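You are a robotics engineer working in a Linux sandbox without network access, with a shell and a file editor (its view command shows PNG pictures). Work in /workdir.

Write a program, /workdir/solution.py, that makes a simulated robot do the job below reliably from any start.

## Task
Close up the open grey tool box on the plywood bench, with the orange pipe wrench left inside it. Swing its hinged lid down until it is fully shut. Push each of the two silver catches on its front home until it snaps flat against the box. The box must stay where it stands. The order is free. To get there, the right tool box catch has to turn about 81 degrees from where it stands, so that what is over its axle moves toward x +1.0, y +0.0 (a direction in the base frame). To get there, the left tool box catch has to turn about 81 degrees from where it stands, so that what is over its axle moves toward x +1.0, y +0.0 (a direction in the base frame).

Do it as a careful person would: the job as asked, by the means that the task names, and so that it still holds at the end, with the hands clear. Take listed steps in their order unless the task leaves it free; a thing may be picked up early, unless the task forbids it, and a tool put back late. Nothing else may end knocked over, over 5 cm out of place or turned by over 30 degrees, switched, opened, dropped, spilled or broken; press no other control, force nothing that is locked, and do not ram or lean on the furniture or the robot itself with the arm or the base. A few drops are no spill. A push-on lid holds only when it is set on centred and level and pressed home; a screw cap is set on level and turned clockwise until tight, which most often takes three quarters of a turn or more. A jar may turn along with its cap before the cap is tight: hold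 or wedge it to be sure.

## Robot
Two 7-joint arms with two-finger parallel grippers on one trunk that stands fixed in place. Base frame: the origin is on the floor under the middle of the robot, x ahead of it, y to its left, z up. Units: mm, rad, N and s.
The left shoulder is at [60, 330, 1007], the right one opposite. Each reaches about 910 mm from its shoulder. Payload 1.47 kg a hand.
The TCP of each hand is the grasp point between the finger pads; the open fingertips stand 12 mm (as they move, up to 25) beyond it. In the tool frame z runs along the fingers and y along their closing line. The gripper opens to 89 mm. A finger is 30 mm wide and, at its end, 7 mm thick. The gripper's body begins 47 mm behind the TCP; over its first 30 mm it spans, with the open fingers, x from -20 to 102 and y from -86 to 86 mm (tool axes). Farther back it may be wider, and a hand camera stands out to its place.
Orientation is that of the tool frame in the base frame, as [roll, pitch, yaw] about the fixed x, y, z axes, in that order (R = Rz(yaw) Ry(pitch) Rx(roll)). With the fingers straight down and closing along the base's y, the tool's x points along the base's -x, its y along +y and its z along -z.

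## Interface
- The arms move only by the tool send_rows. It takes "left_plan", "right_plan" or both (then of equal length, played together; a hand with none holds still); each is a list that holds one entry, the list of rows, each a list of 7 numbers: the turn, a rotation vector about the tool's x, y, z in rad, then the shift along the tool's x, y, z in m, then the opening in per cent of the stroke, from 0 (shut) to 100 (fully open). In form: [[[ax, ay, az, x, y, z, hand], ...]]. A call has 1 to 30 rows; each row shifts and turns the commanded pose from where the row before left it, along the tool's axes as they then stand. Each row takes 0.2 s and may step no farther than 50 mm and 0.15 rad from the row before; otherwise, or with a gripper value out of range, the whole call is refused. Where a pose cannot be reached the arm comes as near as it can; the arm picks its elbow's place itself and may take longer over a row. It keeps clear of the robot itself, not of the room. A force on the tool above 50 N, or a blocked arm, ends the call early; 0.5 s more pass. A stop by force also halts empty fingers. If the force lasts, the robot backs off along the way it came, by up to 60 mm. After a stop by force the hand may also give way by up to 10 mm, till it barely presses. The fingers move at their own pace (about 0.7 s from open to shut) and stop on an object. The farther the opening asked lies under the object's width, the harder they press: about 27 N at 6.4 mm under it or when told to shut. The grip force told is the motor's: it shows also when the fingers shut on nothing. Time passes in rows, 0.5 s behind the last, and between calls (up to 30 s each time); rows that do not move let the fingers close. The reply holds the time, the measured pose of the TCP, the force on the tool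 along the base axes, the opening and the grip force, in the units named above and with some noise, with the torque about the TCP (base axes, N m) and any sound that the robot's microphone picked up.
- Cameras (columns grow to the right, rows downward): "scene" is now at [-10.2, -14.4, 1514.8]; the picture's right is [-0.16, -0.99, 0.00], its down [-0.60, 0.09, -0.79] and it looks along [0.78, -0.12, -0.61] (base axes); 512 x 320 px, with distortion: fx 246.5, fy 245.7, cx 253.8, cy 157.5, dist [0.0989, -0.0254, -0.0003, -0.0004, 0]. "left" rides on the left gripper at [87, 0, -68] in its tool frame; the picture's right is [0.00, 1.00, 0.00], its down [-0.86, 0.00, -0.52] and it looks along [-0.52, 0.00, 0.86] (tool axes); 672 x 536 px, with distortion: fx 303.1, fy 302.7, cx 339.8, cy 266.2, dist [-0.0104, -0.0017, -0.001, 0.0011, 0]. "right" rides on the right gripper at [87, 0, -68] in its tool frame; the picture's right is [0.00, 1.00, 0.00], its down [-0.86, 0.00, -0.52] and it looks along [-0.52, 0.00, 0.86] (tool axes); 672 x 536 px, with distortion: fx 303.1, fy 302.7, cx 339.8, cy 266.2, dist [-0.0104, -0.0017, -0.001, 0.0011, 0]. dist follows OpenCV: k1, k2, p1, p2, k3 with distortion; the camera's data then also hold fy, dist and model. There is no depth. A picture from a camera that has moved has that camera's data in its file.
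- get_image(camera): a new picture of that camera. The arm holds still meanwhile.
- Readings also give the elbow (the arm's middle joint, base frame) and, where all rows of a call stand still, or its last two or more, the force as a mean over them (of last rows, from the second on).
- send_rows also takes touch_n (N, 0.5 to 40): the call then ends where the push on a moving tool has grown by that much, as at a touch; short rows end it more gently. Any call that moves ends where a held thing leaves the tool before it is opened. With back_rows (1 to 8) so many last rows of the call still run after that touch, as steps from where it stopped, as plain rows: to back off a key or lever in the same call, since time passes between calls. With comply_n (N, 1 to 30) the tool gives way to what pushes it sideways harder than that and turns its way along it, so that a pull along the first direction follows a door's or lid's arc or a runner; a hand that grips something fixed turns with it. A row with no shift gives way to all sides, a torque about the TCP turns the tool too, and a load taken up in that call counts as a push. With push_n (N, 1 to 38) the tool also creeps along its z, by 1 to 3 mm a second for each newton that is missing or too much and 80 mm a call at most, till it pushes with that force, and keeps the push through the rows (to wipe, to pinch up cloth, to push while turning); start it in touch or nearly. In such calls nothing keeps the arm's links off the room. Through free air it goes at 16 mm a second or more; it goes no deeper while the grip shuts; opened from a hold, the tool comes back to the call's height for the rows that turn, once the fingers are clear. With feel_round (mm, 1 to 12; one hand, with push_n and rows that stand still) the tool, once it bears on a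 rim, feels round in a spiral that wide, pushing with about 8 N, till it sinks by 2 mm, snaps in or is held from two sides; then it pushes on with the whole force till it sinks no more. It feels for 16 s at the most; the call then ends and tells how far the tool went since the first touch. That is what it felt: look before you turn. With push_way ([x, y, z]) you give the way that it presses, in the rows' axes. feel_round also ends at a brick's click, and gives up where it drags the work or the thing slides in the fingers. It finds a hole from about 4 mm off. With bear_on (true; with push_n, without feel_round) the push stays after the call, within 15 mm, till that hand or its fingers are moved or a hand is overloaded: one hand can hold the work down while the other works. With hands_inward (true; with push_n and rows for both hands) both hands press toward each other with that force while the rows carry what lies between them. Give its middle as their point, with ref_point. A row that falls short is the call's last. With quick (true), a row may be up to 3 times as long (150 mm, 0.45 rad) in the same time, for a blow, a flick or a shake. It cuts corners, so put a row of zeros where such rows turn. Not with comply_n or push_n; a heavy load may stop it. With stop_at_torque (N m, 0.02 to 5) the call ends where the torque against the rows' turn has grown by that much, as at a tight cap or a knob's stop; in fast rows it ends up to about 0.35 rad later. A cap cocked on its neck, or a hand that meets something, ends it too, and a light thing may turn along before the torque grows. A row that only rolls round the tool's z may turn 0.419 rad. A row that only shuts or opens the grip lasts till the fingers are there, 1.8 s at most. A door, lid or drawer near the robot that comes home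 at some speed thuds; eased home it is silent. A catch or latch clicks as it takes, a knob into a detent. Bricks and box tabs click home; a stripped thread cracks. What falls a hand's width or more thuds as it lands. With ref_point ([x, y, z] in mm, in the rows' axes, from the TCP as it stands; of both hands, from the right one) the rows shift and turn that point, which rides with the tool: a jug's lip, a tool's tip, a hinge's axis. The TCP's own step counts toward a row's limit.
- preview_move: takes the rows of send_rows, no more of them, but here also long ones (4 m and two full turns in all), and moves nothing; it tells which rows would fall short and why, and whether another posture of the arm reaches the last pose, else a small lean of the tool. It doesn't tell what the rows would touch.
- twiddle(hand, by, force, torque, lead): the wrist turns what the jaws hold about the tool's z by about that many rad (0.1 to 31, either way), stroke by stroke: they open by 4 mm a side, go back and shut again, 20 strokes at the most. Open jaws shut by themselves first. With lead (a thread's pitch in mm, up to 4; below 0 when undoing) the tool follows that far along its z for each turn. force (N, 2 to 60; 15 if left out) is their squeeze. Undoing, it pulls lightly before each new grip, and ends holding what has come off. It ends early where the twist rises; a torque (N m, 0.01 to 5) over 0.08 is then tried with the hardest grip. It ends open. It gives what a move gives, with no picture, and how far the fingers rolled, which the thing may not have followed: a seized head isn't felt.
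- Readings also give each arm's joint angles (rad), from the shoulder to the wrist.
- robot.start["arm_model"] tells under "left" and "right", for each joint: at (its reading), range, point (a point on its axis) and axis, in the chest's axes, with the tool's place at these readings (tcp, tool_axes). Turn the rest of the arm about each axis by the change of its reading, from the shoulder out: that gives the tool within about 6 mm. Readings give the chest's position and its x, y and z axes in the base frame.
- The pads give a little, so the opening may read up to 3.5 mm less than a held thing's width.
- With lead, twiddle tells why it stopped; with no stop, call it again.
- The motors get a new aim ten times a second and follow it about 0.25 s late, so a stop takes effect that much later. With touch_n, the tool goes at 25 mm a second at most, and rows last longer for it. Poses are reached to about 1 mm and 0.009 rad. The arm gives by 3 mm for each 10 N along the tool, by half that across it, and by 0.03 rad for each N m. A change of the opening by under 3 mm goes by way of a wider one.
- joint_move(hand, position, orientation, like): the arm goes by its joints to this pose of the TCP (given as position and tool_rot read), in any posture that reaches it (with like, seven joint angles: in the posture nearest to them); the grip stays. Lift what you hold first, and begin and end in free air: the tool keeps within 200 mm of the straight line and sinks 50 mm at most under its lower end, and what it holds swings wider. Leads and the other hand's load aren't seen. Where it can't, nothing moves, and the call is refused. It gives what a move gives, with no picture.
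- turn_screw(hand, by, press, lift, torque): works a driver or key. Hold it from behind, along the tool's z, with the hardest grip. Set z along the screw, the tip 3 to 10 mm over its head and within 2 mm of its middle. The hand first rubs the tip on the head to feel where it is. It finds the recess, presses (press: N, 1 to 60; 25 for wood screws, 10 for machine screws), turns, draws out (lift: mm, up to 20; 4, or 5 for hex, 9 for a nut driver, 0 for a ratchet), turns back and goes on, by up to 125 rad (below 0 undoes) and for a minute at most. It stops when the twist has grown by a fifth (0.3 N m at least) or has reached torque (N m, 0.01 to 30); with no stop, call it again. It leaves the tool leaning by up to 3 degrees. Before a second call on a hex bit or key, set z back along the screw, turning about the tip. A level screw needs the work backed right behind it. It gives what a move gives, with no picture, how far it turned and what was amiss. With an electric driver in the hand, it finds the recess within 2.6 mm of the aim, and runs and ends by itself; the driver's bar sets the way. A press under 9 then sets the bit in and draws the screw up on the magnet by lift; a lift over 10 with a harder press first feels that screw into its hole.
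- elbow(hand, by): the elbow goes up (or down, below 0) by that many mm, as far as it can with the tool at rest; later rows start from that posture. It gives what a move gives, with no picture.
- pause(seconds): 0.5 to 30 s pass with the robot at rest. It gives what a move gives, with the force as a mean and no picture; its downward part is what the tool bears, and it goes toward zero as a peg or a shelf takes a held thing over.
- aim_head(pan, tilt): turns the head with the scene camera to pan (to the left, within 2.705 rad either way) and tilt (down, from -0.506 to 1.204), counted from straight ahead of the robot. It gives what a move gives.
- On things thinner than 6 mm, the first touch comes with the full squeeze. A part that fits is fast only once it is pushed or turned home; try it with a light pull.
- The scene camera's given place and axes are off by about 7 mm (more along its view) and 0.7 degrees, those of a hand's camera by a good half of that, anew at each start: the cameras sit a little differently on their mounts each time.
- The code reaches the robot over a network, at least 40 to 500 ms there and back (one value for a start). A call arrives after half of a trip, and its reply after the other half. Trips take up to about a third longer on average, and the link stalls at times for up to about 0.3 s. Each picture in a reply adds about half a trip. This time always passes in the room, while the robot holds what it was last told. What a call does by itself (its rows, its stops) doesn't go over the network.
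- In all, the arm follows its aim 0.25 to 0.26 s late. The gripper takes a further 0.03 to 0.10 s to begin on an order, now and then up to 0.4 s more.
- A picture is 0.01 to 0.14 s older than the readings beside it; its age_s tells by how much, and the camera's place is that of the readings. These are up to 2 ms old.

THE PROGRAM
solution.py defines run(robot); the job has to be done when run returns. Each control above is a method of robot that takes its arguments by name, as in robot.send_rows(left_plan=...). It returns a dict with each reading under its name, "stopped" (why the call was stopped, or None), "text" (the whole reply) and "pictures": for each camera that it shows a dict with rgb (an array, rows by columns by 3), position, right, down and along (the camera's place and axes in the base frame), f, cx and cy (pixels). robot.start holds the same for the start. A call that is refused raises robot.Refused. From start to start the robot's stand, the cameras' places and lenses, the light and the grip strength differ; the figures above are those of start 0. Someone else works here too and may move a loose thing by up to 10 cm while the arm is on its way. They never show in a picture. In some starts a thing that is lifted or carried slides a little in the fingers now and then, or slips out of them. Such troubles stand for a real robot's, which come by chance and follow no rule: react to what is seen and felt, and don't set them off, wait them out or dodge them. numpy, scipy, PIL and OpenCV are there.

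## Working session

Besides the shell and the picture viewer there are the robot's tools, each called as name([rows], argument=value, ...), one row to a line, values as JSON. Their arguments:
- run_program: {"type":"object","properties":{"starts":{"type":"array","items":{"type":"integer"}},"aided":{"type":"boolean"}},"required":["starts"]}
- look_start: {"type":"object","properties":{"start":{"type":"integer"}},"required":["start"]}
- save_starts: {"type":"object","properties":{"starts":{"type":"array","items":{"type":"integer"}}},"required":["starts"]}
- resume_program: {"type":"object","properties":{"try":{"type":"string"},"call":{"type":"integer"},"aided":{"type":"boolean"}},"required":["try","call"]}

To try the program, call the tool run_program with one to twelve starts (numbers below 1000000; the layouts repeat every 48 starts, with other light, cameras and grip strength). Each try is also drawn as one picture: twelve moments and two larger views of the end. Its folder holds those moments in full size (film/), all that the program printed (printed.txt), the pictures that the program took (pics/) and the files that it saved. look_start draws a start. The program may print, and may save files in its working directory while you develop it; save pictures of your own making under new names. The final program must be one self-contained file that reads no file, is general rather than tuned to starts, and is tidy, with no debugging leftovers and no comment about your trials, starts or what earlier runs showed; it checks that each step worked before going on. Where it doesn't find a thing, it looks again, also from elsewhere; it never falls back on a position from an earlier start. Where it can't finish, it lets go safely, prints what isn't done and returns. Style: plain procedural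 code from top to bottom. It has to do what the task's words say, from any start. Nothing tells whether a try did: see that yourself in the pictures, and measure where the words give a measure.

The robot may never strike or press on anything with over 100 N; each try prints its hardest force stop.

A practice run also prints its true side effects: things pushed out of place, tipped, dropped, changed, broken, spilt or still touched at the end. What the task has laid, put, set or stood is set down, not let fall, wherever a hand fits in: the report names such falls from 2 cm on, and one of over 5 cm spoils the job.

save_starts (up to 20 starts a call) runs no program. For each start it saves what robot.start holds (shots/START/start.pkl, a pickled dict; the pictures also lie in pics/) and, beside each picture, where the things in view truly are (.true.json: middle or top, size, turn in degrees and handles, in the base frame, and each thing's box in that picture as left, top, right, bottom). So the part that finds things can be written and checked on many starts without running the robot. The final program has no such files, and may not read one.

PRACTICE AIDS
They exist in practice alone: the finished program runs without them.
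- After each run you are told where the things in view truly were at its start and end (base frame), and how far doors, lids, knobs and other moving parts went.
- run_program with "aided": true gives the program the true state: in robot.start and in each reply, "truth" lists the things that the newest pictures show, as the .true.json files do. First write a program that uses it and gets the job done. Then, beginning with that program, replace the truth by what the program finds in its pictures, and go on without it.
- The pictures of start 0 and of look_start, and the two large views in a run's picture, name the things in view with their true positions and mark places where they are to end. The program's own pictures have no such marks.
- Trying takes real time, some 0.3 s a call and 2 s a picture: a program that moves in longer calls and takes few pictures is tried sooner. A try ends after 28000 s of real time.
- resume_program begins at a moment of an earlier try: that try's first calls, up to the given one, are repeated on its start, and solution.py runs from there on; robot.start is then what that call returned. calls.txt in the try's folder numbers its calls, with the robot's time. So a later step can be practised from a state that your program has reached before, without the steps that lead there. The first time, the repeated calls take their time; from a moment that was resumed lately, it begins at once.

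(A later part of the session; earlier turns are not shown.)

run_program(starts=[101,11,19,22], aided=true)

```text
start 101: the program ran to its end; ended at 155 s after 57 calls; force stops 0; side effects: tool box was pushed out of place; picture: runs/016_start101/film.png
truly, at the start (base frame, mm): tool box lid middle [824.0, 60.0, 979.0], turned to 105.0 degrees (shut 0.0, open 105.0); right tool box catch middle [513.0, -52.0, 858.0], turned to 72.7 degrees (shut 0.0, open 110.0); left tool box catch middle [513.0, 172.0, 858.0], turned to 72.7 degrees (shut 0.0, open 110.0)
truly, at the end (base frame, mm): tool box lid middle [738.0, 57.0, 926.0], turned to -0.0 degrees (shut 0.0, open 105.0); right tool box catch middle [625.0, -50.0, 882.0], turned to 0.0 degrees (shut 0.0, open 110.0); left tool box catch middle [636.0, 173.0, 882.0], turned to 0.1 degrees (shut 0.0, open 110.0); tool box middle [741.0, 56.0, 821.0], turned -93.0 degrees
truly, parts that move: tool box lid turns from 0 (shut) to 105 (open) degrees: 105 at the start, -0 to 105 on the way, -0 at the end; right tool box catch turns from 0 (shut) to 110 (open) degrees: 72.7 at the start, 0 to 73.2 on the way, 0 at the end; left tool box catch turns from 0 (shut) to 110 (open) degrees: 72.7 at the start, 0.1 to 73.4 on the way, 0.1 at the end; red supply valve lever turns from 0 (shut) to 90 (open) degrees: 0 at the start, 0 to 0 on the way, 0 at the end; blue bleed cock turns from 0 (shut) to 90 (open) degrees: 0 at the start, 0 to 0 on the way, 0 at the end; ratchet square drive turns from 0 (shut) to 360 (open) degrees: -0 at the start, -0 to -0 on the way, -0 at the end; pipe repair clamp sprung half turns from 0 (shut) to 60 (open) degrees: 16.4 at the start, 16.4 to 16.4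 on the way, 16.4 at the end; wrench sliding jaw slides from 0 (shut) to 22 (open) mm: 20.5 at the start, 20.5 to 20.5 on the way, 20.5 at the end
shoved []
 73.9 False {'step': 5} r [-2.4  9.2 -5.8] F[-0.3, 0.4, -0.2] l [-1.2 -7.9 -5. ] F[0.2, 0.7, -0.1] [-0.0, 73.2, 73.2, [741.0, 56.0, 821.0]] None None
Done: the lid is shut on the wrench and both catches lie flat.

start 11: the program ran to its end; ended at 186 s after 66 calls; force stops 0; side effects: tool box was pushed out of place; picture: runs/016_start11/film.png
truly, at the start (base frame, mm): tool box lid middle [774.0, 60.0, 979.0], turned to 105.0 degrees (shut 0.0, open 105.0); right tool box catch middle [463.0, -52.0, 858.0], turned to 72.7 degrees (shut 0.0, open 110.0); left tool box catch middle [463.0, 172.0, 858.0], turned to 72.7 degrees (shut 0.0, open 110.0)
truly, at the end (base frame, mm): tool box lid middle [793.0, 141.0, 979.0], turned to 105.0 degrees (shut 0.0, open 105.0); right tool box catch middle [472.0, 59.0, 858.0], turned to 72.8 degrees (shut 0.0, open 110.0); left tool box catch middle [493.0, 282.0, 858.0], turned to 72.8 degrees (shut 0.0, open 110.0)
truly, parts that move: tool box lid turns from 0 (shut) to 105 (open) degrees: 105 at the start, 105 to 105 on the way, 105 at the end; right tool box catch turns from 0 (shut) to 110 (open) degrees: 72.7 at the start, 72.7 to 72.8 on the way, 72.8 at the end; left tool box catch turns from 0 (shut) to 110 (open) degrees: 72.7 at the start, 72.7 to 72.8 on the way, 72.8 at the end
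shoved []
look [0.34, 0.21] None
look [0.33, 0.22] None
look [0.34, 0.22] None
look [0.33, 0.22] None
look [0.32, 0.22] None
Not done: the tool box, with the wrench in it, is not to be seen, so it is not known to be closed up.

start 19: the program ran to its end; ended at 145 s after 53 calls; force stops 0; side effects: tool box was pushed out of place; picture: runs/016_start19/film.png
truly, at the start (base frame, mm): tool box lid middle [724.0, 10.0, 979.0], turned to 105.0 degrees (shut 0.0, open 105.0); right tool box catch middle [413.0, -102.0, 858.0], turned to 72.7 degrees (shut 0.0, open 110.0); left tool box catch middle [413.0, 122.0, 858.0], turned to 72.7 degrees (shut 0.0, open 110.0)
truly, at the end (base frame, mm): tool box lid middle [484.0, 8.0, 926.0], turned to -0.0 degrees (shut 0.0, open 105.0); right tool box catch middle [377.0, -104.0, 882.0], turned to 0.0 degrees (shut 0.0, open 110.0); left tool box catch middle [377.0, 120.0, 882.0], turned to 0.1 degrees (shut 0.0, open 110.0); tool box middle [487.0, 8.0, 821.0], turned -90.0 degrees
truly, parts that move: tool box lid turns from 0 (shut) to 105 (open) degrees: 105 at the start, -0 to 105 on the way, -0 at the end; right tool box catch turns from 0 (shut) to 110 (open) degrees: 72.7 at the start, 0 to 73.1 on the way, 0 at the end; left tool box catch turns from 0 (shut) to 110 (open) degrees: 72.7 at the start, 0.1 to 73.3 on the way, 0.1 at the end; red supply valve lever turns from 0 (shut) to 90 (open) degrees: 0 at the start, 0 to 0 on the way, 0 at the end; blue bleed cock turns from 0 (shut) to 90 (open) degrees: 0 at the start, 0 to 0 on the way, 0 at the end; pipe repair clamp sprung half turns from 0 (shut) to 60 (open) degrees: 16.4 at the start, 16.4 to 16.4 on the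 way, 16.4 at the end
shoved []
Done: the lid is shut on the wrench and both catches lie flat.

start 22: the program ran to its end; ended at 152 s after 54 calls; force stops 0; side effects: tool box was pushed out of place; picture: runs/016_start22/film.png
truly, at the start (base frame, mm): tool box lid middle [824.0, 10.0, 979.0], turned to 105.0 degrees (shut 0.0, open 105.0); right tool box catch middle [513.0, -102.0, 858.0], turned to 72.7 degrees (shut 0.0, open 110.0); left tool box catch middle [513.0, 122.0, 858.0], turned to 72.7 degrees (shut 0.0, open 110.0)
truly, at the end (base frame, mm): tool box lid middle [697.0, 15.0, 926.0], turned to -0.0 degrees (shut 0.0, open 105.0); right tool box catch middle [616.0, -117.0, 882.0], turned to 0.0 degrees (shut 0.0, open 110.0); left tool box catch middle [569.0, 102.0, 882.0], turned to 0.1 degrees (shut 0.0, open 110.0); tool box middle [701.0, 16.0, 821.0], turned -78.0 degrees
truly, parts that move: tool box lid turns from 0 (shut) to 105 (open) degrees: 105 at the start, -0 to 105 on the way, -0 at the end; right tool box catch turns from 0 (shut) to 110 (open) degrees: 72.7 at the start, 0 to 73.1 on the way, 0 at the end; left tool box catch turns from 0 (shut) to 110 (open) degrees: 72.7 at the start, 0.1 to 73.3 on the way, 0.1 at the end; red supply valve lever turns from 0 (shut) to 90 (open) degrees: 0 at the start, 0 to 0 on the way, 0 at the end; blue bleed cock turns from 0 (shut) to 90 (open) degrees: 0 at the start, 0 to 0 on the way, 0 at the end; hose connector release collar slides from 0 (shut) to 4 (open) mm: -0 at the start, -0 to -0 on the way, -0 at the end; pipe repair clamp sprung half turns from 0 (shut) to 60 (open) degrees: 16.4 at the start, 16.4 to 16.4 on the way, 16.4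 at the end
shoved []
Done: the lid is shut on the wrench and both catches lie flat.
```

```bash
cd /workdir; cat final.py
```

```text
"""Closes up the tool box.

The box is found by fitting its outline to the pictures. Its lid is taken by the two ends between
both hands and eased down, then each catch is pushed home with the shut fingers of the nearer hand.
After every step the robot looks again and goes on from what it sees.

Lengths are in mm, angles in degrees, forces in N. A box's place is [x, y, z, yaw]: the middle of
its foot in the base frame. In the box's own frame x points from the catches to the hinge.
"""
import cv2
import numpy as np
from scipy.ndimage import map_coordinates
from scipy.optimize import least_squares
from scipy.spatial.transform import Rotation

SIDE = {"right": -1, "left": 1}
OPEN, SHUT = 100.0, 0.0
SHOULDER = np.array([60.0, 330.0, 1007.0])
ARM_LENGTH, HAND_LENGTH = 620.0, 230.0  # easy reach from shoulder to wrist; from wrist to TCP

# The tool box, in its own frame. A section is (height, half width, half length, corner radius).
BODY_SECTIONS = [(0, 97, 193, 13), (123, 102.4, 198.8, 13)]
LID_SECTIONS = [(124, 102.2, 198.6, 13), (164, 102.2, 198.6, 17), (174, 99.5, 196, 14), (181.5, 92, 188.5, 7)]
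HALF_LENGTH = 198.6
HINGE = np.array([106.0, 0.0, 124.0])
LID_BALANCE, LID_STOP = 77.0, 105.0  # past its balance the lid lies back on its stop
CATCH_AXLE = {hand: np.array([-107.5, 112.0 * side, 92.0]) for hand, side in SIDE.items()}
LID_SHUT = 2.5       # a lid or a catch that is seen within these angles is home
CATCH_FLAT = 4.5

# How far each camera may sit from its given place (mm) and axes (degrees).
MOUNT_PLAY = {"right": (1.0, 0.25), "left": (1.0, 0.25), "scene": (6.0, 0.6)}
LEAST_SUPPORT = 0.45  # share of the outline that must lie on an edge in the pictures
REACH = ([625, 0, 775, 0], [275, 400, 200, 24])  # middle and half widths of the places that the arms can work at
# Points in front of the robot to look at, one after the other, while the box is not seen.
SEARCH_SPOTS = [(550, 0, 850), (550, 150, 850), (550, -150, 850), (700, 0, 850), (450, 0, 850)]
PINCH_FORCE = 8.0
MOST_TRIES = 4

readings = {}  # the robot's latest readings
sounds = []    # what the microphone has picked up


# ---------------------------------------------------------------- geometry

def turn(axis, degrees):
    return Rotation.from_euler(axis, degrees, degrees=True).as_matrix()


def tool_axes(z, x):
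    """The orientation with its z along z and its x as near to x as can be."""
    z = np.array(z, float) / np.linalg.norm(z)
    x = np.array(x, float) - z * np.dot(x, z)
    x /= np.linalg.norm(x)
    return np.column_stack([x, np.cross(z, x), z])


def in_base(box, points):
    """Points of the box's frame in the base frame, for one place of the box or for many."""
    x, y, z, yaw = np.asarray(box, float).T[..., None]
    px, py, pz = np.atleast_2d(points).T
    cos, sin = np.cos(np.radians(yaw)), np.sin(np.radians(yaw))
    return np.stack([x + cos * px - sin * py, y + sin * px + cos * py, z + pz], axis=-1)


def lattice(*axes):
    return np.stack(np.meshgrid(*axes), axis=-1).reshape(-1, len(axes)).astype(float)


def solid(sections):
    """The corner points of a solid with rounded rectangular sections."""
    bend = np.radians(np.linspace(0, 90, 5))
    return np.array([[sx * (width - radius + radius * np.cos(a)), sy * (length - radius + radius * np.sin(a)), z]
                     for z, width, length, radius in sections for a in bend for sx in (1, -1) for sy in (1, -1)])


def search(score, middle, *stages):
    """The best scoring point on grids that close in on it. A stage is (half widths, steps)."""
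    for widths, steps in stages:
        points = middle + lattice(*(np.arange(-w, w + s / 2, s) for w, s in zip(widths, steps)))
        scores = np.concatenate([score(points[i:i + 2000]) for i in range(0, len(points), 2000)])
        middle = points[np.argmax(scores)]
    return middle


DOWN = tool_axes([0, 0, -1], [-1, 0, 0])
BODY = solid(BODY_SECTIONS)
LID = solid(LID_SECTIONS)
SHUT_BOX = np.vstack([BODY, LID])


# ---------------------------------------------------------------- pictures

def project(view, points):
    offset = points - view["position"]
    depth = np.maximum(offset @ view["along"], 1.0)
    x, y = (np.clip(offset @ view[axis] / depth, -1.6, 1.6) for axis in ("right", "down"))
    k1, k2, p1, p2, k3 = view["dist"]
    r2 = x * x + y * y
    gain = 1 + r2 * (k1 + r2 * (k2 + r2 * k3))
    u = view["f"] * (x * gain + 2 * p1 * x * y + p2 * (r2 + 2 * x * x)) + view["cx"]
    v = view["fy"] * (y * gain + p1 * (r2 + 2 * y * y) + 2 * p2 * x * y) + view["cy"]
    return np.stack([u, v], axis=-1) - 0.5


def sample(image, pixels):
    return map_coordinates(image, [pixels[..., 1], pixels[..., 0]], order=1, mode="nearest")


def tones(picture):
    """One image for each thing that has to be told from its surroundings."""
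    red, green, blue = cv2.split(cv2.GaussianBlur(picture["rgb"].astype(np.float32), (0, 0), 0.7))
    burnt_out = np.clip(np.minimum(red, green) - 240, 0, 15)  # sunlit plywood can lose its colour
    return {"light": (red + green + blue) / 3 + 30,
            "wood": np.maximum(red + green - 1.5 * blue, 0) + 5 * burnt_out + 25,
            "silver": np.log((2 * blue + 20) / (red + green + 20)),
            "orange": ((red > 1.3 * green + 10) & (red > 1.6 * blue)).astype(np.float32)}


def outline(view, box, corners, spacing=7.0):
    """Points on the outline of a convex part, with their pixels and outward normals in the picture."""
    flat = project({**view, "dist": np.zeros(5)}, in_base(box, corners)).astype(np.float32)
    hull = corners[cv2.convexHull(flat, returnPoints=False)[:, 0]]
    loop = np.vstack([hull, hull[:1]])
    way = np.r_[0, np.cumsum(np.linalg.norm(np.diff(loop, axis=0), axis=1))]
    marks = np.arange(0, way[-1], spacing)
    points, ahead = (np.column_stack([np.interp(marks + d, way, c) for c in loop.T]) for d in (0, 0.5))
    pixels = project(view, in_base(box, points))
    along = project(view, in_base(box, ahead)) - pixels
    return points, pixels, along[:, ::-1] * [1, -1] / (np.linalg.norm(along, axis=1, keepdims=True) + 1e-9)


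def contrast(image, pixels, normals):
    """How much lighter the image is just outside an outline than just inside, from -1 to 1."""
    return np.tanh(2 * np.log(sample(image, pixels + 1.5 * normals) / sample(image, pixels - 1.5 * normals)))


def trued_by_fingers(view, hand):
    """Corrects a hand camera's place by where the open fingertips appear in its picture."""
    position, axes = tool_pose(hand)
    tip = np.vstack([lattice([-13.6, 13.6], [44.4, 51.2], [10.5]), lattice([-15, 15], [44.4, 51.2], [9.1, -5.5]),
                     [[-15, 44.4, -23.5]]])
    fingers = [outline(view, np.zeros(4), position + (tip * [1, side, 1]) @ axes.T, 2.0) for side in (1, -1)]
    points, _, normals = (np.vstack(part) for part in zip(*fingers))
    shift = search(lambda shifts: contrast(view["light"], project(view, points - shifts[:, None]), normals).mean(1),
                   np.zeros(3), ([14] * 3, [1.4] * 3), ([2] * 3, [0.5] * 3), ([0.5] * 3, [0.25] * 3))
    return {**view, "position": view["position"] + shift}


def take_view(robot, camera):
    picture = robot.get_image(camera=camera)["pictures"][camera]
    view = {**picture, **tones(picture)}
    return trued_by_fingers(view, camera) if camera in SIDE else view


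# ---------------------------------------------------------------- finding the box

def rough_place(views, shape, middle, widths):
    """Where in this region a grey thing of this shape has plywood before it and at both its ends."""
    top = shape[:, 2].max() - 8
    row, ends = np.linspace(-160, 160, 5), [-80, -20, 40]
    borders = [(lattice([-100], row, [30]), lattice([-118], row, [0])),
               (lattice([-100], row, [70]), lattice([-165], row, [0]))]
    borders += [(lattice(ends, [182 * side], [top]), lattice(ends, [218 * side], [top])) for side in (1, -1)]
    images = [(view, cv2.GaussianBlur(np.log(view["wood"]), (0, 0), 3)) for view in views.values()]

    def score(boxes):
        steps = [sum(sample(image, project(view, in_base(boxes, outside))).mean(1)
                     - sample(image, project(view, in_base(boxes, inside))).mean(1) for view, image in images)
                 for inside, outside in borders]
        return np.min(steps, axis=0) + np.mean(steps, axis=0)

    return search(score, middle, (widths, [25, 25, 40, 12]), (np.minimum(widths, [40, 24, 40, 9]), [8, 8, 10, 3]))


def nearest_edges(view, box, shape, reach):
    """Pairs each outline point with the step from grey to plywood that lies within reach pixels of it."""
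    points, pixels, normals = outline(view, box, shape)
    offsets = np.arange(-reach, reach + 0.1, 0.25)
    inner, outer = (sample(view["wood"], pixels[:, None] + normals[:, None] * (offsets[:, None] + d)) for d in (-1.2, 1.2))
    strength = np.log(outer / inner) if reach > 4 else outer - inner
    best = np.argmax(strength * np.exp(-0.2 * (offsets / reach) ** 2), axis=1)
    clear = (outer / inner)[np.arange(len(best)), best] > 1.22
    support = np.mean(clear & (np.abs(offsets[best]) < 1.1))
    return points[clear], (pixels + normals * offsets[best, None])[clear], normals[clear], support


def fit_box(views, box, shape):
    """Fits the box's place, and the play of the cameras, to the edges in the pictures.

    Returns the place, the corrected views and the share of the outline that lies on an edge."""
    def corrected(state):
        result = {}
        for (camera, view), error in zip(views.items(), state[4:].reshape(-1, 6)):
            shift, tilt = MOUNT_PLAY[camera]
            spin = Rotation.from_rotvec(np.radians(tilt * error[3:])).as_matrix()
            result[camera] = {**view, "position": view["position"] + shift * error[:3],
                              **{axis: spin @ view[axis] for axis in ("right", "down", "along")}}
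        return result

    def misfit(state, edges, reach):
        gaps = np.concatenate([np.sum((project(view, in_base(state[:4], points)) - seen) * normals, axis=1)
                               for view, (points, seen, normals, _) in zip(corrected(state).values(), edges)])
        return np.r_[0.4 * np.sign(gaps) * np.sqrt(np.log1p((4 * gaps / reach) ** 2)), state[4:]]

    state = np.r_[box, np.zeros(6 * len(views))]
    for reach in (14, 9, 5, 3, 2):
        edges = [nearest_edges(view, state[:4], shape, reach) for view in corrected(state).values()]
        state = least_squares(misfit, state, args=(edges, reach), max_nfev=8).x
    return state[:4], corrected(state), np.mean([found[3] for found in edges])


def lid_angle(views, box):
    def fit(angle):
        lid = HINGE + (LID - HINGE) @ turn("y", angle).T
        return sum(np.abs(contrast(view["wood"], *outline(view, box, lid)[1:])).mean() for view in views.values())

    angle = max(np.arange(0, LID_STOP + 1), key=fit)
    return LID_STOP if angle > LID_BALANCE else angle


def catch_angle(views, box, hand):
    """The angle at which the silver thumb tab at the end of a catch stands out best."""
    row = np.linspace(-8, 8, 5)
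    tab = lattice([-7, -10], row, [60])
    around = np.vstack([lattice([-15, -17], row, [60]), lattice([-7, -10], [-16, 16], [60])])

    def silver(points, angle):
        places = in_base(box, CATCH_AXLE[hand] + points @ turn("y", -angle).T)
        return sum(sample(views[camera]["silver"], project(views[camera], places)).mean() for camera in SIDE)

    return max(np.arange(0.0, 111), key=lambda angle: silver(tab, angle) - silver(around, angle))


def shows_wrench(views, box):
    floor = in_base(box, lattice(np.arange(-80, 81, 5), np.arange(-175, 176, 5), [35]))
    return max(sample(view["orange"], project(view, floor)).mean() for view in views.values()) > 0.03


def look(robot):
    """What the three cameras show of the box from where they are, or None if they don't show it."""
    readings.update(robot.pause(seconds=0.5))
    views = {camera: take_view(robot, camera) for camera in MOUNT_PLAY}
    fits = [(*fit_box(views, rough_place(views, shape, *REACH), shape), shape) for shape in (BODY, SHUT_BOX)]
    box, views, support, shape = max(fits, key=lambda fit: fit[2])
    lid = lid_angle(views, box)
    # An open box must show its lid up and the wrench inside, a shut one neither.
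    if support < LEAST_SUPPORT or not (shape is BODY) == (lid > 15) == shows_wrench(views, box):
        return None
    return {"box": box, "views": views, "shape": shape, "lid": lid,
            "catches": {hand: catch_angle(views, box, hand) for hand in SIDE}}


def still_there(robot, sight, camera):
    """Whether a camera that has not moved since this sight still shows the box in the same place."""
    view = {**sight["views"][camera], **tones(robot.get_image(camera=camera)["pictures"][camera])}
    starts = sight["box"], rough_place({camera: view}, sight["shape"], sight["box"], [150, 150, 0, 24])
    box, views, support = max((fit_box({camera: view}, start, sight["shape"]) for start in starts), key=lambda fit: fit[2])
    pixels = project(views[camera], in_base(box, BODY)) - project(view, in_base(sight["box"], BODY))
    moved = np.linalg.norm(pixels, axis=1).mean() * np.linalg.norm(box[:3] - view["position"]) / view["f"]
    return support > LEAST_SUPPORT / 2 and moved < 5


# ---------------------------------------------------------------- moving

def tool_pose(hand):
    return (np.array(readings[hand + "_position"], float),
            Rotation.from_euler("xyz", readings[hand + "_tool_rot"]).as_matrix())


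def row_count(start, end, step):
    angle = Rotation.from_matrix(start[1].T @ end[1]).magnitude()
    return int(max(1, np.ceil(np.linalg.norm(end[0] - start[0]) / step), np.ceil(angle / 0.12)))


def rows_between(start, end, opening, count):
    spin = Rotation.from_matrix(start[1].T @ end[1]).as_rotvec() / count
    shift = (end[0] - start[0]) / count / 1000
    return [np.r_[spin, shift @ start[1] @ Rotation.from_rotvec(spin * i).as_matrix(), opening].tolist()
            for i in range(count)]


def move(robot, path, opening, step=40.0, slack=10.0, **options):
    """Takes one hand or both through a list of {hand: (position, axes)}. Tells whether they got there."""
    at = {hand: tool_pose(hand) for hand in path[0]}
    plans = {hand: [] for hand in at}
    for goal in path:
        count = max(row_count(at[hand], goal[hand], step) for hand in at)
        for hand in at:
            plans[hand] += rows_between(at[hand], goal[hand], opening, count)
        at = goal
    for first in range(0, max(map(len, plans.values())), 30):
        reply = robot.send_rows(**{hand + "_plan": [rows[first:first + 30]] for hand, rows in plans.items()}, **options)
        readings.update(reply)
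        sounds.append(str(reply.get("heard")))
        if reply["stopped"]:
            return False
    return all(np.linalg.norm(tool_pose(hand)[0] - at[hand][0]) < slack for hand in at)


def shifted(poses, shift):
    return {hand: (position + shift, axes) for hand, (position, axes) in poses.items()}


def lookout(spot):
    """Where the hands stand clear of a box at this spot while their cameras see its top and front."""
    poses = {}
    for hand, side in SIDE.items():
        shoulder = SHOULDER * [1, side, 1]
        offset = np.array(spot[:3], float) + [-170, 135 * side, 400] - shoulder
        radius = np.sqrt(max(ARM_LENGTH ** 2 - (offset[2] + HAND_LENGTH) ** 2, 250 ** 2))
        offset[:2] *= min(1.0, radius / np.linalg.norm(offset[:2]))
        poses[hand] = (shoulder + offset, DOWN)
    return poses


def survey(robot):
    """Finds the box, from elsewhere if need be, and returns the sight of it from its lookout."""
    spots = list(SEARCH_SPOTS)
    for _ in range(2 * len(SEARCH_SPOTS)):
        sight = look(robot)
        if not sight and not spots:
            break
        spot = sight["box"][:3] if sight else np.array(spots.pop(0), float)
        if sight and all(np.linalg.norm(tool_pose(hand)[0] - pose[0]) < 40 for hand, pose in lookout(spot).items()):
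            return sight
        x, y, z = spot + [0, 0, 120] - robot.start["pictures"]["scene"]["position"]
        readings.update(robot.aim_head(pan=float(np.arctan2(y, x)), tilt=float(np.arctan2(-z, np.hypot(x, y)))))
        move(robot, [lookout(spot)], OPEN)
    return None


# ---------------------------------------------------------------- the lid

def beside_lid(box, angle, gap):
    """Both hands with their shut fingertips this far from the two ends of the lid, near its front."""
    far = np.interp(box[0], [600, 750], [0, 1])  # the fingers point more ahead to reach a far box
    pointing = (1 - far) * np.array([0.55, -0.76, -0.34]) + far * np.array([0.84, -0.5, -0.17])
    poses = {}
    for hand, side in SIDE.items():
        axes = turn("z", box[3]) @ tool_axes(pointing * [1, side, 1], [0, 0, 1])
        fingertip = in_base(box, HINGE + turn("y", angle) @ [-160, side * (HALF_LENGTH + gap), 24])[0]
        poses[hand] = (fingertip - axes @ [13.5, 5.5 * side, 23.5], axes)
    return poses


def pinch_lid(robot, box, angle):
    """Closes in on the lid from both ends. Tells whether both hands bear on it where its ends should be."""
    if not move(robot, [beside_lid(box, angle, 8)], SHUT, step=10, touch_n=3):
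        return False
    move(robot, [{hand: tool_pose(hand) for hand in SIDE}] * 8, SHUT, push_n=PINCH_FORCE, hands_inward=True)
    return all(np.linalg.norm(tool_pose(hand)[0] - position) < 9
               and SIDE[hand] * readings[hand + "_ft_force"][1] > PINCH_FORCE / 2
               for hand, (position, _) in beside_lid(box, angle, 0).items())


def swing_lid(robot, box, start, end, step):
    """Carries the pinched lid along its arc, by step degrees a row."""
    held = {hand: tool_pose(hand) for hand in SIDE}
    angles = np.linspace(start, end, int(np.ceil(abs(end - start) / step)) + 1)
    way = [beside_lid(box, angle, 0)["left"][0] for angle in angles]
    return move(robot, [shifted(held, point - way[0]) for point in way[1:] or way], SHUT, slack=20,
                push_n=PINCH_FORCE, hands_inward=True)


def lower_lid(robot, box, angle):
    """Lowers the pinched lid until the box takes its weight and pushes back. Returns the angle it is left at."""
    near = min(angle, 8.0)
    if not swing_lid(robot, box, angle, near, 3.3):
        reached = min(np.arange(angle + 1),
                      key=lambda a: np.linalg.norm(beside_lid(box, a, 0)["left"][0] - tool_pose("left")[0]))
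        print("The lid is held up on its way down; laying it back.")
        swing_lid(robot, box, reached, angle, 3.3)
        return angle
    for start, end in ((near, -1.0), (-1.0, -2.5), (-2.5, -4.0)):
        if not swing_lid(robot, box, start, end, 0.35) or sum(readings[hand + "_ft_force"][2] for hand in SIDE) > 3:
            break
    return 0.0


def clear_of_lid(box, angle):
    return shifted(beside_lid(box, angle, 110), [-150 * np.sin(np.radians(angle)), 0, 110])


def close_lid(robot, sight):
    box, angle = sight["box"], sight["lid"]
    if not move(robot, [clear_of_lid(box, angle), beside_lid(box, angle, 110)], SHUT, slack=30):
        print("The hands did not get to the ends of the lid.")
    elif not still_there(robot, sight, "scene"):
        print("The box is no longer where it was seen.")
    else:
        if pinch_lid(robot, box, angle):
            angle = lower_lid(robot, box, angle)
        else:
            print("The hands did not get hold of the lid.")
        apart = {hand: (tool_pose(hand)[0] + [0, 25 * side, 0], tool_pose(hand)[1]) for hand, side in SIDE.items()}
        move(robot, [apart], SHUT, step=5)
    move(robot, [clear_of_lid(box, angle)], SHUT)


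# ---------------------------------------------------------------- the catches

def at_catch(box, hand, point):
    """The hand leaning back, with the edge of its shut fingertips at this point from its catch's axle."""
    axes = turn("z", box[3] + 15 * SIDE[hand]) @ turn("y", -33) @ DOWN
    return {hand: (in_base(box, CATCH_AXLE[hand] + point)[0] - axes @ [-15, 0, 23], axes)}


def push_catch(robot, box, hand):
    """Lifts the catch from below and presses it in. Tells whether it clicked or was felt to lie flat."""
    sounds.clear()
    # The flank of the fingers follows the circle of the thumb tab, with their tips just past it.
    way_in = [[-90, 0, 40], [-80, 0, -27]]
    circle = [turn("y", -angle) @ [-10, 0, 60] + [7.5, 0, -11.5] for angle in (95, 80, 65, 50, 35, 20)]
    if not move(robot, [at_catch(box, hand, point) for point in way_in + circle], SHUT, step=10, touch_n=4):
        return False
    for _ in range(10):
        if any("click" in sound for sound in sounds):
            return True
        if not move(robot, [shifted({hand: tool_pose(hand)}, turn("z", box[3]) @ [2.5, 0, 0])], SHUT, step=1.3, touch_n=2):
            return True
    return False


def close_catch(robot, sight, hand):
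    box = sight["box"]
    other = "left" if hand == "right" else "right"
    above = at_catch(box, hand, [-90, 0, 130])
    home = False
    if move(robot, [above], SHUT) and still_there(robot, sight, other):
        home = push_catch(robot, box, hand)
        clear = above[hand][0] * [1, 1, 0] + tool_pose(hand)[0] * [0, 0, 1]
        move(robot, [{hand: (clear, above[hand][1])}, above], SHUT, step=20)
    if not home:
        print(f"The {hand} catch was not pushed home.")
    return home


# ---------------------------------------------------------------- the job

def close_up(robot):
    """Does the next thing that the pictures call for until all is shut. Returns what is not done."""
    tries = {"lid": 0, "right": 0, "left": 0}
    pushed_home = {hand: False for hand in SIDE}
    while True:
        sight = survey(robot)
        if sight is None:
            return "the tool box, with the wrench in it, is not to be seen, so it is not known to be closed up"
        catches = [hand for hand in SIDE if not pushed_home[hand] or sight["catches"][hand] > CATCH_FLAT]
        steps = ["lid"] if sight["lid"] > LID_SHUT else catches
        if not steps:
            return None
        step = min(steps, key=tries.get)
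        if tries[step] == MOST_TRIES:
            return "the lid is not shut and latched" if step == "lid" else f"catch not flat: {', '.join(catches)}"
        tries[step] += 1
        if step == "lid":
            close_lid(robot, sight)
        else:
            pushed_home[step] = close_catch(robot, sight, step)
        move(robot, [lookout(sight["box"])], OPEN)


def run(robot):
    readings.update(robot.start)
    try:
        undone = close_up(robot)
    except robot.Refused as refusal:
        undone = f"the box is not closed up, as the robot refused a call ({refusal})"
    print(f"Not done: {undone}." if undone else "Done: the lid is shut on the wrench and both catches lie flat.")
```

```bash
cd /workdir; cat runs/016_start11/log.txt; cat runs/016_start11/printed.txt; ls runs/016_start11/pics; cat faults.py; cat mkdev.py
```

```text
look [0.79, 0.53] (array([622.1, 158. , 759.3,  -5.2]), 105.0, {'right': np.float64(68.0), 'left': np.float64(67.0)})
 38.9 True {} r [-2.8 -1.5  3.8] F[-0.1, -0.7, 1.5] l [ 0.3  2.  -1.6] F[0.1, -0.2, -0.6] [105.0, 72.8, 72.8, [619.0, 158.0, 821.0]] None None
look [0.34, 0.21] None
 54.5 True {} r [-1.3  1.5 -5. ] F[-0.3, -0.1, -0.4] l [ 2.1 -4.7  4.1] F[0.6, 1.1, -0.4] [105.0, 72.8, 72.8] None None
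look [0.77, 0.54] (array([621.4, 156.7, 760. ,  -5.1]), 105.0, {'right': np.float64(67.0), 'left': np.float64(64.0)})
 71.6 True {} r [1.7 1.5 3.7] F[-0.7, 0.2, 0.8] l [ 1.5  1.5 -2. ] F[-1.2, -1.0, -0.1] [105.0, 72.8, 72.8, [619.0, 158.0, 821.0]] None None
look [0.33, 0.22] None
 87.6 True {} r [ 1. -5.  0.] F[0.1, -0.2, -0.8] l [-0.7 -0.6 -1.4] F[0.6, -0.8, -0.4] [105.0, 72.8, 72.8] None None
look [0.78, 0.25] (array([622.2, 158.1, 759.4,  -5.2]), 105.0, {'right': np.float64(73.0), 'left': np.float64(67.0)})
103.3 True {} r [-1.9  1.1 -2.8] F[0.0, 0.4, 1.3] l [-1.4  1.2 -3.1] F[1.3, -0.1, -0.3] [105.0, 72.8, 72.8, [619.0, 158.0, 821.0]] None None
look [0.34, 0.22] None
119.5 True {} r [1.  2.8 4.1] F[1.0, 0.2, -0.1] l [0.4 1.4 2.9] F[0.4, 0.1, 0.0] [105.0, 72.8, 72.8] None None
look [0.66, 0.48] (array([621.5, 157.3, 758.8,  -5.2]), 105.0, {'right': np.float64(66.0), 'left': np.float64(5.0)})
136.2 True {} r [ 2.8 -0.1  0.5] F[0.8, -0.8, 0.0] l [-1.3 -2.7  4.2] F[-0.3, -0.2, 0.3] [105.0, 72.8, 72.8, [619.0, 158.0, 821.0]] None None
look [0.33, 0.22] None
152.3 True {} r [-0.5  0.6  0.1] F[-0.5, -0.2, 0.5] l [ 2.8  2.3 -1.7] F[-0.4, -0.3, 0.3] [105.0, 72.8, 72.8] None None
look [0.78, 0.57] (array([620.9, 156.9, 759.8,  -5.2]), 105.0, {'right': np.float64(59.0), 'left': np.float64(60.0)})
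169.2 True {} r [-0.6 -2.4 -2.2] F[-1.1, 0.3, -0.4] l [-3.  -2.7 -1.8] F[0.4, -0.1, 0.0] [105.0, 72.8, 72.8, [619.0, 158.0, 821.0]] None None
look [0.32, 0.22] None
185.8 True {} r [-0.5  2.5  1.5] F[-0.1, 0.3, -0.4] l [ 1.5  1.6 -1.5] F[0.7, -0.3, 0.6] [105.0, 72.8, 72.8] None Noneshoved []
look [0.34, 0.21] None
look [0.33, 0.22] None
look [0.34, 0.22] None
look [0.33, 0.22] None
look [0.32, 0.22] None
Not done: the tool box, with the wrench in it, is not to be seen, so it is not known to be closed up.
000_left.json
000_left.png
000_right.json
000_right.png
000_scene.json
000_scene.png
008_left.json
008_left.png
011_right.json
011_right.png
012_left.json
012_left.png
013_scene.json
013_scene.png
018_right.json
018_right.png
019_left.json
019_left.png
020_scene.json
020_scene.png
025_right.json
025_right.png
026_left.json
026_left.png
028_scene.json
028_scene.png
033_right.json
033_right.png
034_left.json
034_left.png
036_scene.json
036_scene.png
041_right.json
041_right.png
042_left.json
042_left.png
043_scene.json
043_scene.png
048_right.json
048_right.png
049_left.json
049_left.png
050_scene.json
050_scene.png
055_right.json
055_right.png
056_left.json
056_left.png
057_scene.json
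057_scene.png
062_right.json
062_right.png
063_left.json
063_left.png
064_scene.json
064_scene.png
069_right.json
069_right.png
070_left.json
070_left.png
071_scene.json
071_scene.png
076_right.json
076_right.png
077_left.json
077_left.png
078_scene.json
078_scene.png
_look2,_still2,_cl,_cc,_run0=look,still_there,close_lid,close_catch,_run
CNT={'look':0,'lid':0,'catch':0,'blind':False,'mode':0}
def look(robot):
    CNT['look']+=1
    if CNT['mode']==0 and CNT['look']<=3: LOG.append('fake none'); return None
    return _look2(robot)
def still_there(robot,sight,camera):
    return True if CNT['blind'] else _still2(robot,sight,camera)
def close_lid(robot,sight):
    F=[([60,-70,0,0],False),([0,35,0,0],True),([-60,0,0,0],True)] if CNT['mode']==0 else []
    d,CNT['blind']=F[CNT['lid']] if CNT['lid']<len(F) else (0,False); CNT['lid']+=1
    return _cl(robot,{**sight,'box':sight['box']+d})
def close_catch(robot,sight,hand):
    F=[([-30,60,0,0],False),([0,40,0,0],True),([25,0,0,0],True),([-25,0,0,0],True)] if CNT['mode']==0 else []
    d,CNT['blind']=F[CNT['catch']] if CNT['catch']<len(F) else (0,False); CNT['catch']+=1
    return _cc(robot,{**sight,'box':sight['box']+d},hand)
def _run(robot):
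    readings.update(robot.start)
    l=[t for t in robot.start['truth'] if t['name']=='tool box lid'][0]; c=np.array(l['pivot'])-HINGE
    CNT['mode']={(650,60):1,(600,60):4,(550,10):2,(650,10):3}.get((round(c[0]),round(c[1])),0)
    LEAN=turn('y',-30)@DOWN
    P=lambda h,pts,A=DOWN,**k:_move(robot,[{h:(c+p,A)} for p in pts],SHUT,**k)
    if CNT['mode']==1:
        P('left',[[-200,0,350],[-150,0,200],[-150,0,60]],LEAN); P('left',[[-25,0,60],[-150,0,60]],LEAN,step=6); P('left',[[-200,100,350]],LEAN)
    if CNT['mode']==2:
        P('right',[[-150,-100,400],[-50,-10,250],[-50,-10,110]]); P('right',[[-150,-10,110],[-110,-10,110]],step=6); P('right',[[-110,-10,300],[-200,-200,420]])
    if CNT['mode']==3:
        P('right',[[-170,-175,400],[-170,-175,250],[-170,-175,100]]); P('right',[[-30,-175,100],[-170,-175,100]],step=6); P('right',[[-170,-175,400]])
    if CNT['mode']==4:
        P('right',[[-150,-280,400],[-40,-280,250],[-40,-280,100]]); P('right',[[-40,-110,100],[-40,-280,100]],step=6); P('right',[[-40,-280,300],[-150,-200,420]])
    if CNT['mode']: _move(robot,[lookout(c+[-70,0,80])],OPEN)
    print('shoved',[t['centre'] for t in robot.get_image(camera='left')['truth'] if t['name']=='tool box'])
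    robot.start.update({k:v for k,v in readings.items() if k!='pictures'})
    _run0(robot)
import sys
s=open('final.py').read()
s+='''

# ---- dev wrapper
import pickle
LOG=[]
_move,_look,_still,_run,_fit=move,look,still_there,run,fit_box
TR={}; SUP=[]
def fit_box(*a):
    r=_fit(*a); SUP.append(round(float(r[2]),2)); return r
def move(robot,path,opening,**k):
    ok=_move(robot,path,opening,**k)
    T={t['name']:t for t in readings.get('truth',[])}
    LOG.append('%5.1f %s %s '%(readings['time'],ok,k)+' '.join('%s %s F%s'%(h[0],(tool_pose(h)[0]-path[-1][h][0]).round(1),readings[h+'_ft_force']) for h in path[0])+' %s %s %s'%([t.get('now',t['centre']) for n,t in T.items() if 'box' in n],sounds[-1],readings['stopped']))
    if not ok and k.get('push_n') is None or 'thud' in sounds[-1]: print(LOG[-1])
    return ok
def look(robot):
    SUP.clear(); s=_look(robot)
    LOG.append('look %s '%SUP+(str((s['box'].round(1),s['lid'],s['catches'])) if s else 'None'))
    if not s: print(LOG[-1])
    return s
def still_there(robot,sight,camera):
    SUP.clear(); r=_still(robot,sight,camera); LOG.append('still %s %s %s'%(camera,r,SUP)); return r
'''+(open(sys.argv[1]).read() if len(sys.argv)>1 else '')+'''
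def run(robot):
    try: _run(robot)
    finally: open('log.txt','w').write('\\n'.join(LOG))
'''
open('solution.py','w').write(s)
```

```bash
cd /workdir; python -c "
from PIL import Image
d='runs/016_start11/pics/'
fs=['011_right','012_left','013_scene','018_right','019_left','020_scene']
W=Image.new('RGB',(672*3,536*2))
for i,f in enumerate(fs): W.paste(Image.open(d+f+'.png').convert('RGB'),((i%3)*672,(i//3)*536))
W.save('m.png')
"; cat runs/016_start11/pics/018_right.json; echo; cat runs/016_start11/pics/020_scene.json; echo; head -40 runs/016_start11/calls.txt | cut -c1-150; cat data.py
```

```text
{"position": [334.0, -5.2, 1229.7], "right": [0.0015, 1.0, 0.0021], "down": [0.8576, -0.0024, 0.5143], "along": [0.5143, 0.0011, -0.8576], "f": 303.1, "cx": 339.8, "cy": 266.2, "fy": 302.7, "dist": [-0.0104, -0.0017, -0.001, 0.0011, 0], "model": "radial", "age_s": 0.028}
{"position": [-16.4, 18.2, 1503.9], "right": [0.2084, -0.978, 0.0], "down": [-0.6865, -0.1463, -0.7123], "along": [0.6967, 0.1485, -0.7019], "f": 203.4, "cx": 253.8, "cy": 157.5, "fy": 202.8, "dist": [0.0989, -0.0254, -0.0003, -0.0004, 0], "model": "radial", "age_s": 0.038}
1 4.0 s send_rows
2 11.0 s send_rows
3 17.6 s send_rows
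4 20.5 s send_rows
5 22.4 s send_rows
6 22.8 s get_image
7 24.5 s pause
8 24.9 s get_image
9 26.3 s get_image
10 27.7 s get_image
11 37.1 s aim_head
12 38.9 s send_rows
13 40.3 s pause
14 40.8 s get_image
15 42.0 s get_image
16 43.4 s get_image
17 52.5 s aim_head
18 54.5 s send_rows
19 56.0 s pause
20 56.5 s get_image
21 57.9 s get_image
22 59.4 s get_image
23 69.4 s aim_head
24 71.6 s send_rows
25 73.1 s pause
26 73.6 s get_image
27 75.0 s get_image
28 76.5 s get_image
29 85.9 s aim_head
30 87.6 s send_rows
31 89.2 s pause
32 89.6 s get_image
33 90.9 s get_image
34 92.1 s get_image
35 101.5 s aim_head
36 103.3 s send_rows
37 104.7 s pause
38 105.2 s get_image
39 106.6 s get_image
40 107.9 s get_image
import pickle,glob,json,numpy as np
from scipy.spatial.transform import Rotation
def tbox(truth):
    T={t['name']:t for t in truth}
    l=T['tool box lid']; yaw=np.degrees(np.arctan2(-l['axis'][0],l['axis'][1]))
    R=Rotation.from_euler('z',yaw,degrees=True).as_matrix()
    g=lambda n:T[n]['now'] if n in T else None
    return np.r_[np.array(l['pivot'])-R@[106,0,124],yaw], l['now'], {'left':g('left tool box catch'),'right':g('right tool box catch')}
def starts():
    for s in range(36):
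        st=pickle.load(open(f'shots/{s}/start.pkl','rb'))
        tr=sum((json.load(open(f))['things'] for f in glob.glob(f'shots/{s}/pics/*.true.json')),[])
        yield dict(name=f's{s}',tag='start',pics=st['pictures'],reply=st,truth=tbox(tr))
def logs(tags=None,pat='runs/*/log.pkl'):
    for f in sorted(glob.glob(pat)):
        for e in pickle.load(open(f,'rb')):
            if tags and e['tag'] not in tags: continue
            try: t=tbox(e['truth'])
            except Exception: continue
            yield dict(name=f.split('/')[1],tag=e['tag'],pics=e['pics'],reply=e.get('reply'),truth=t)
```

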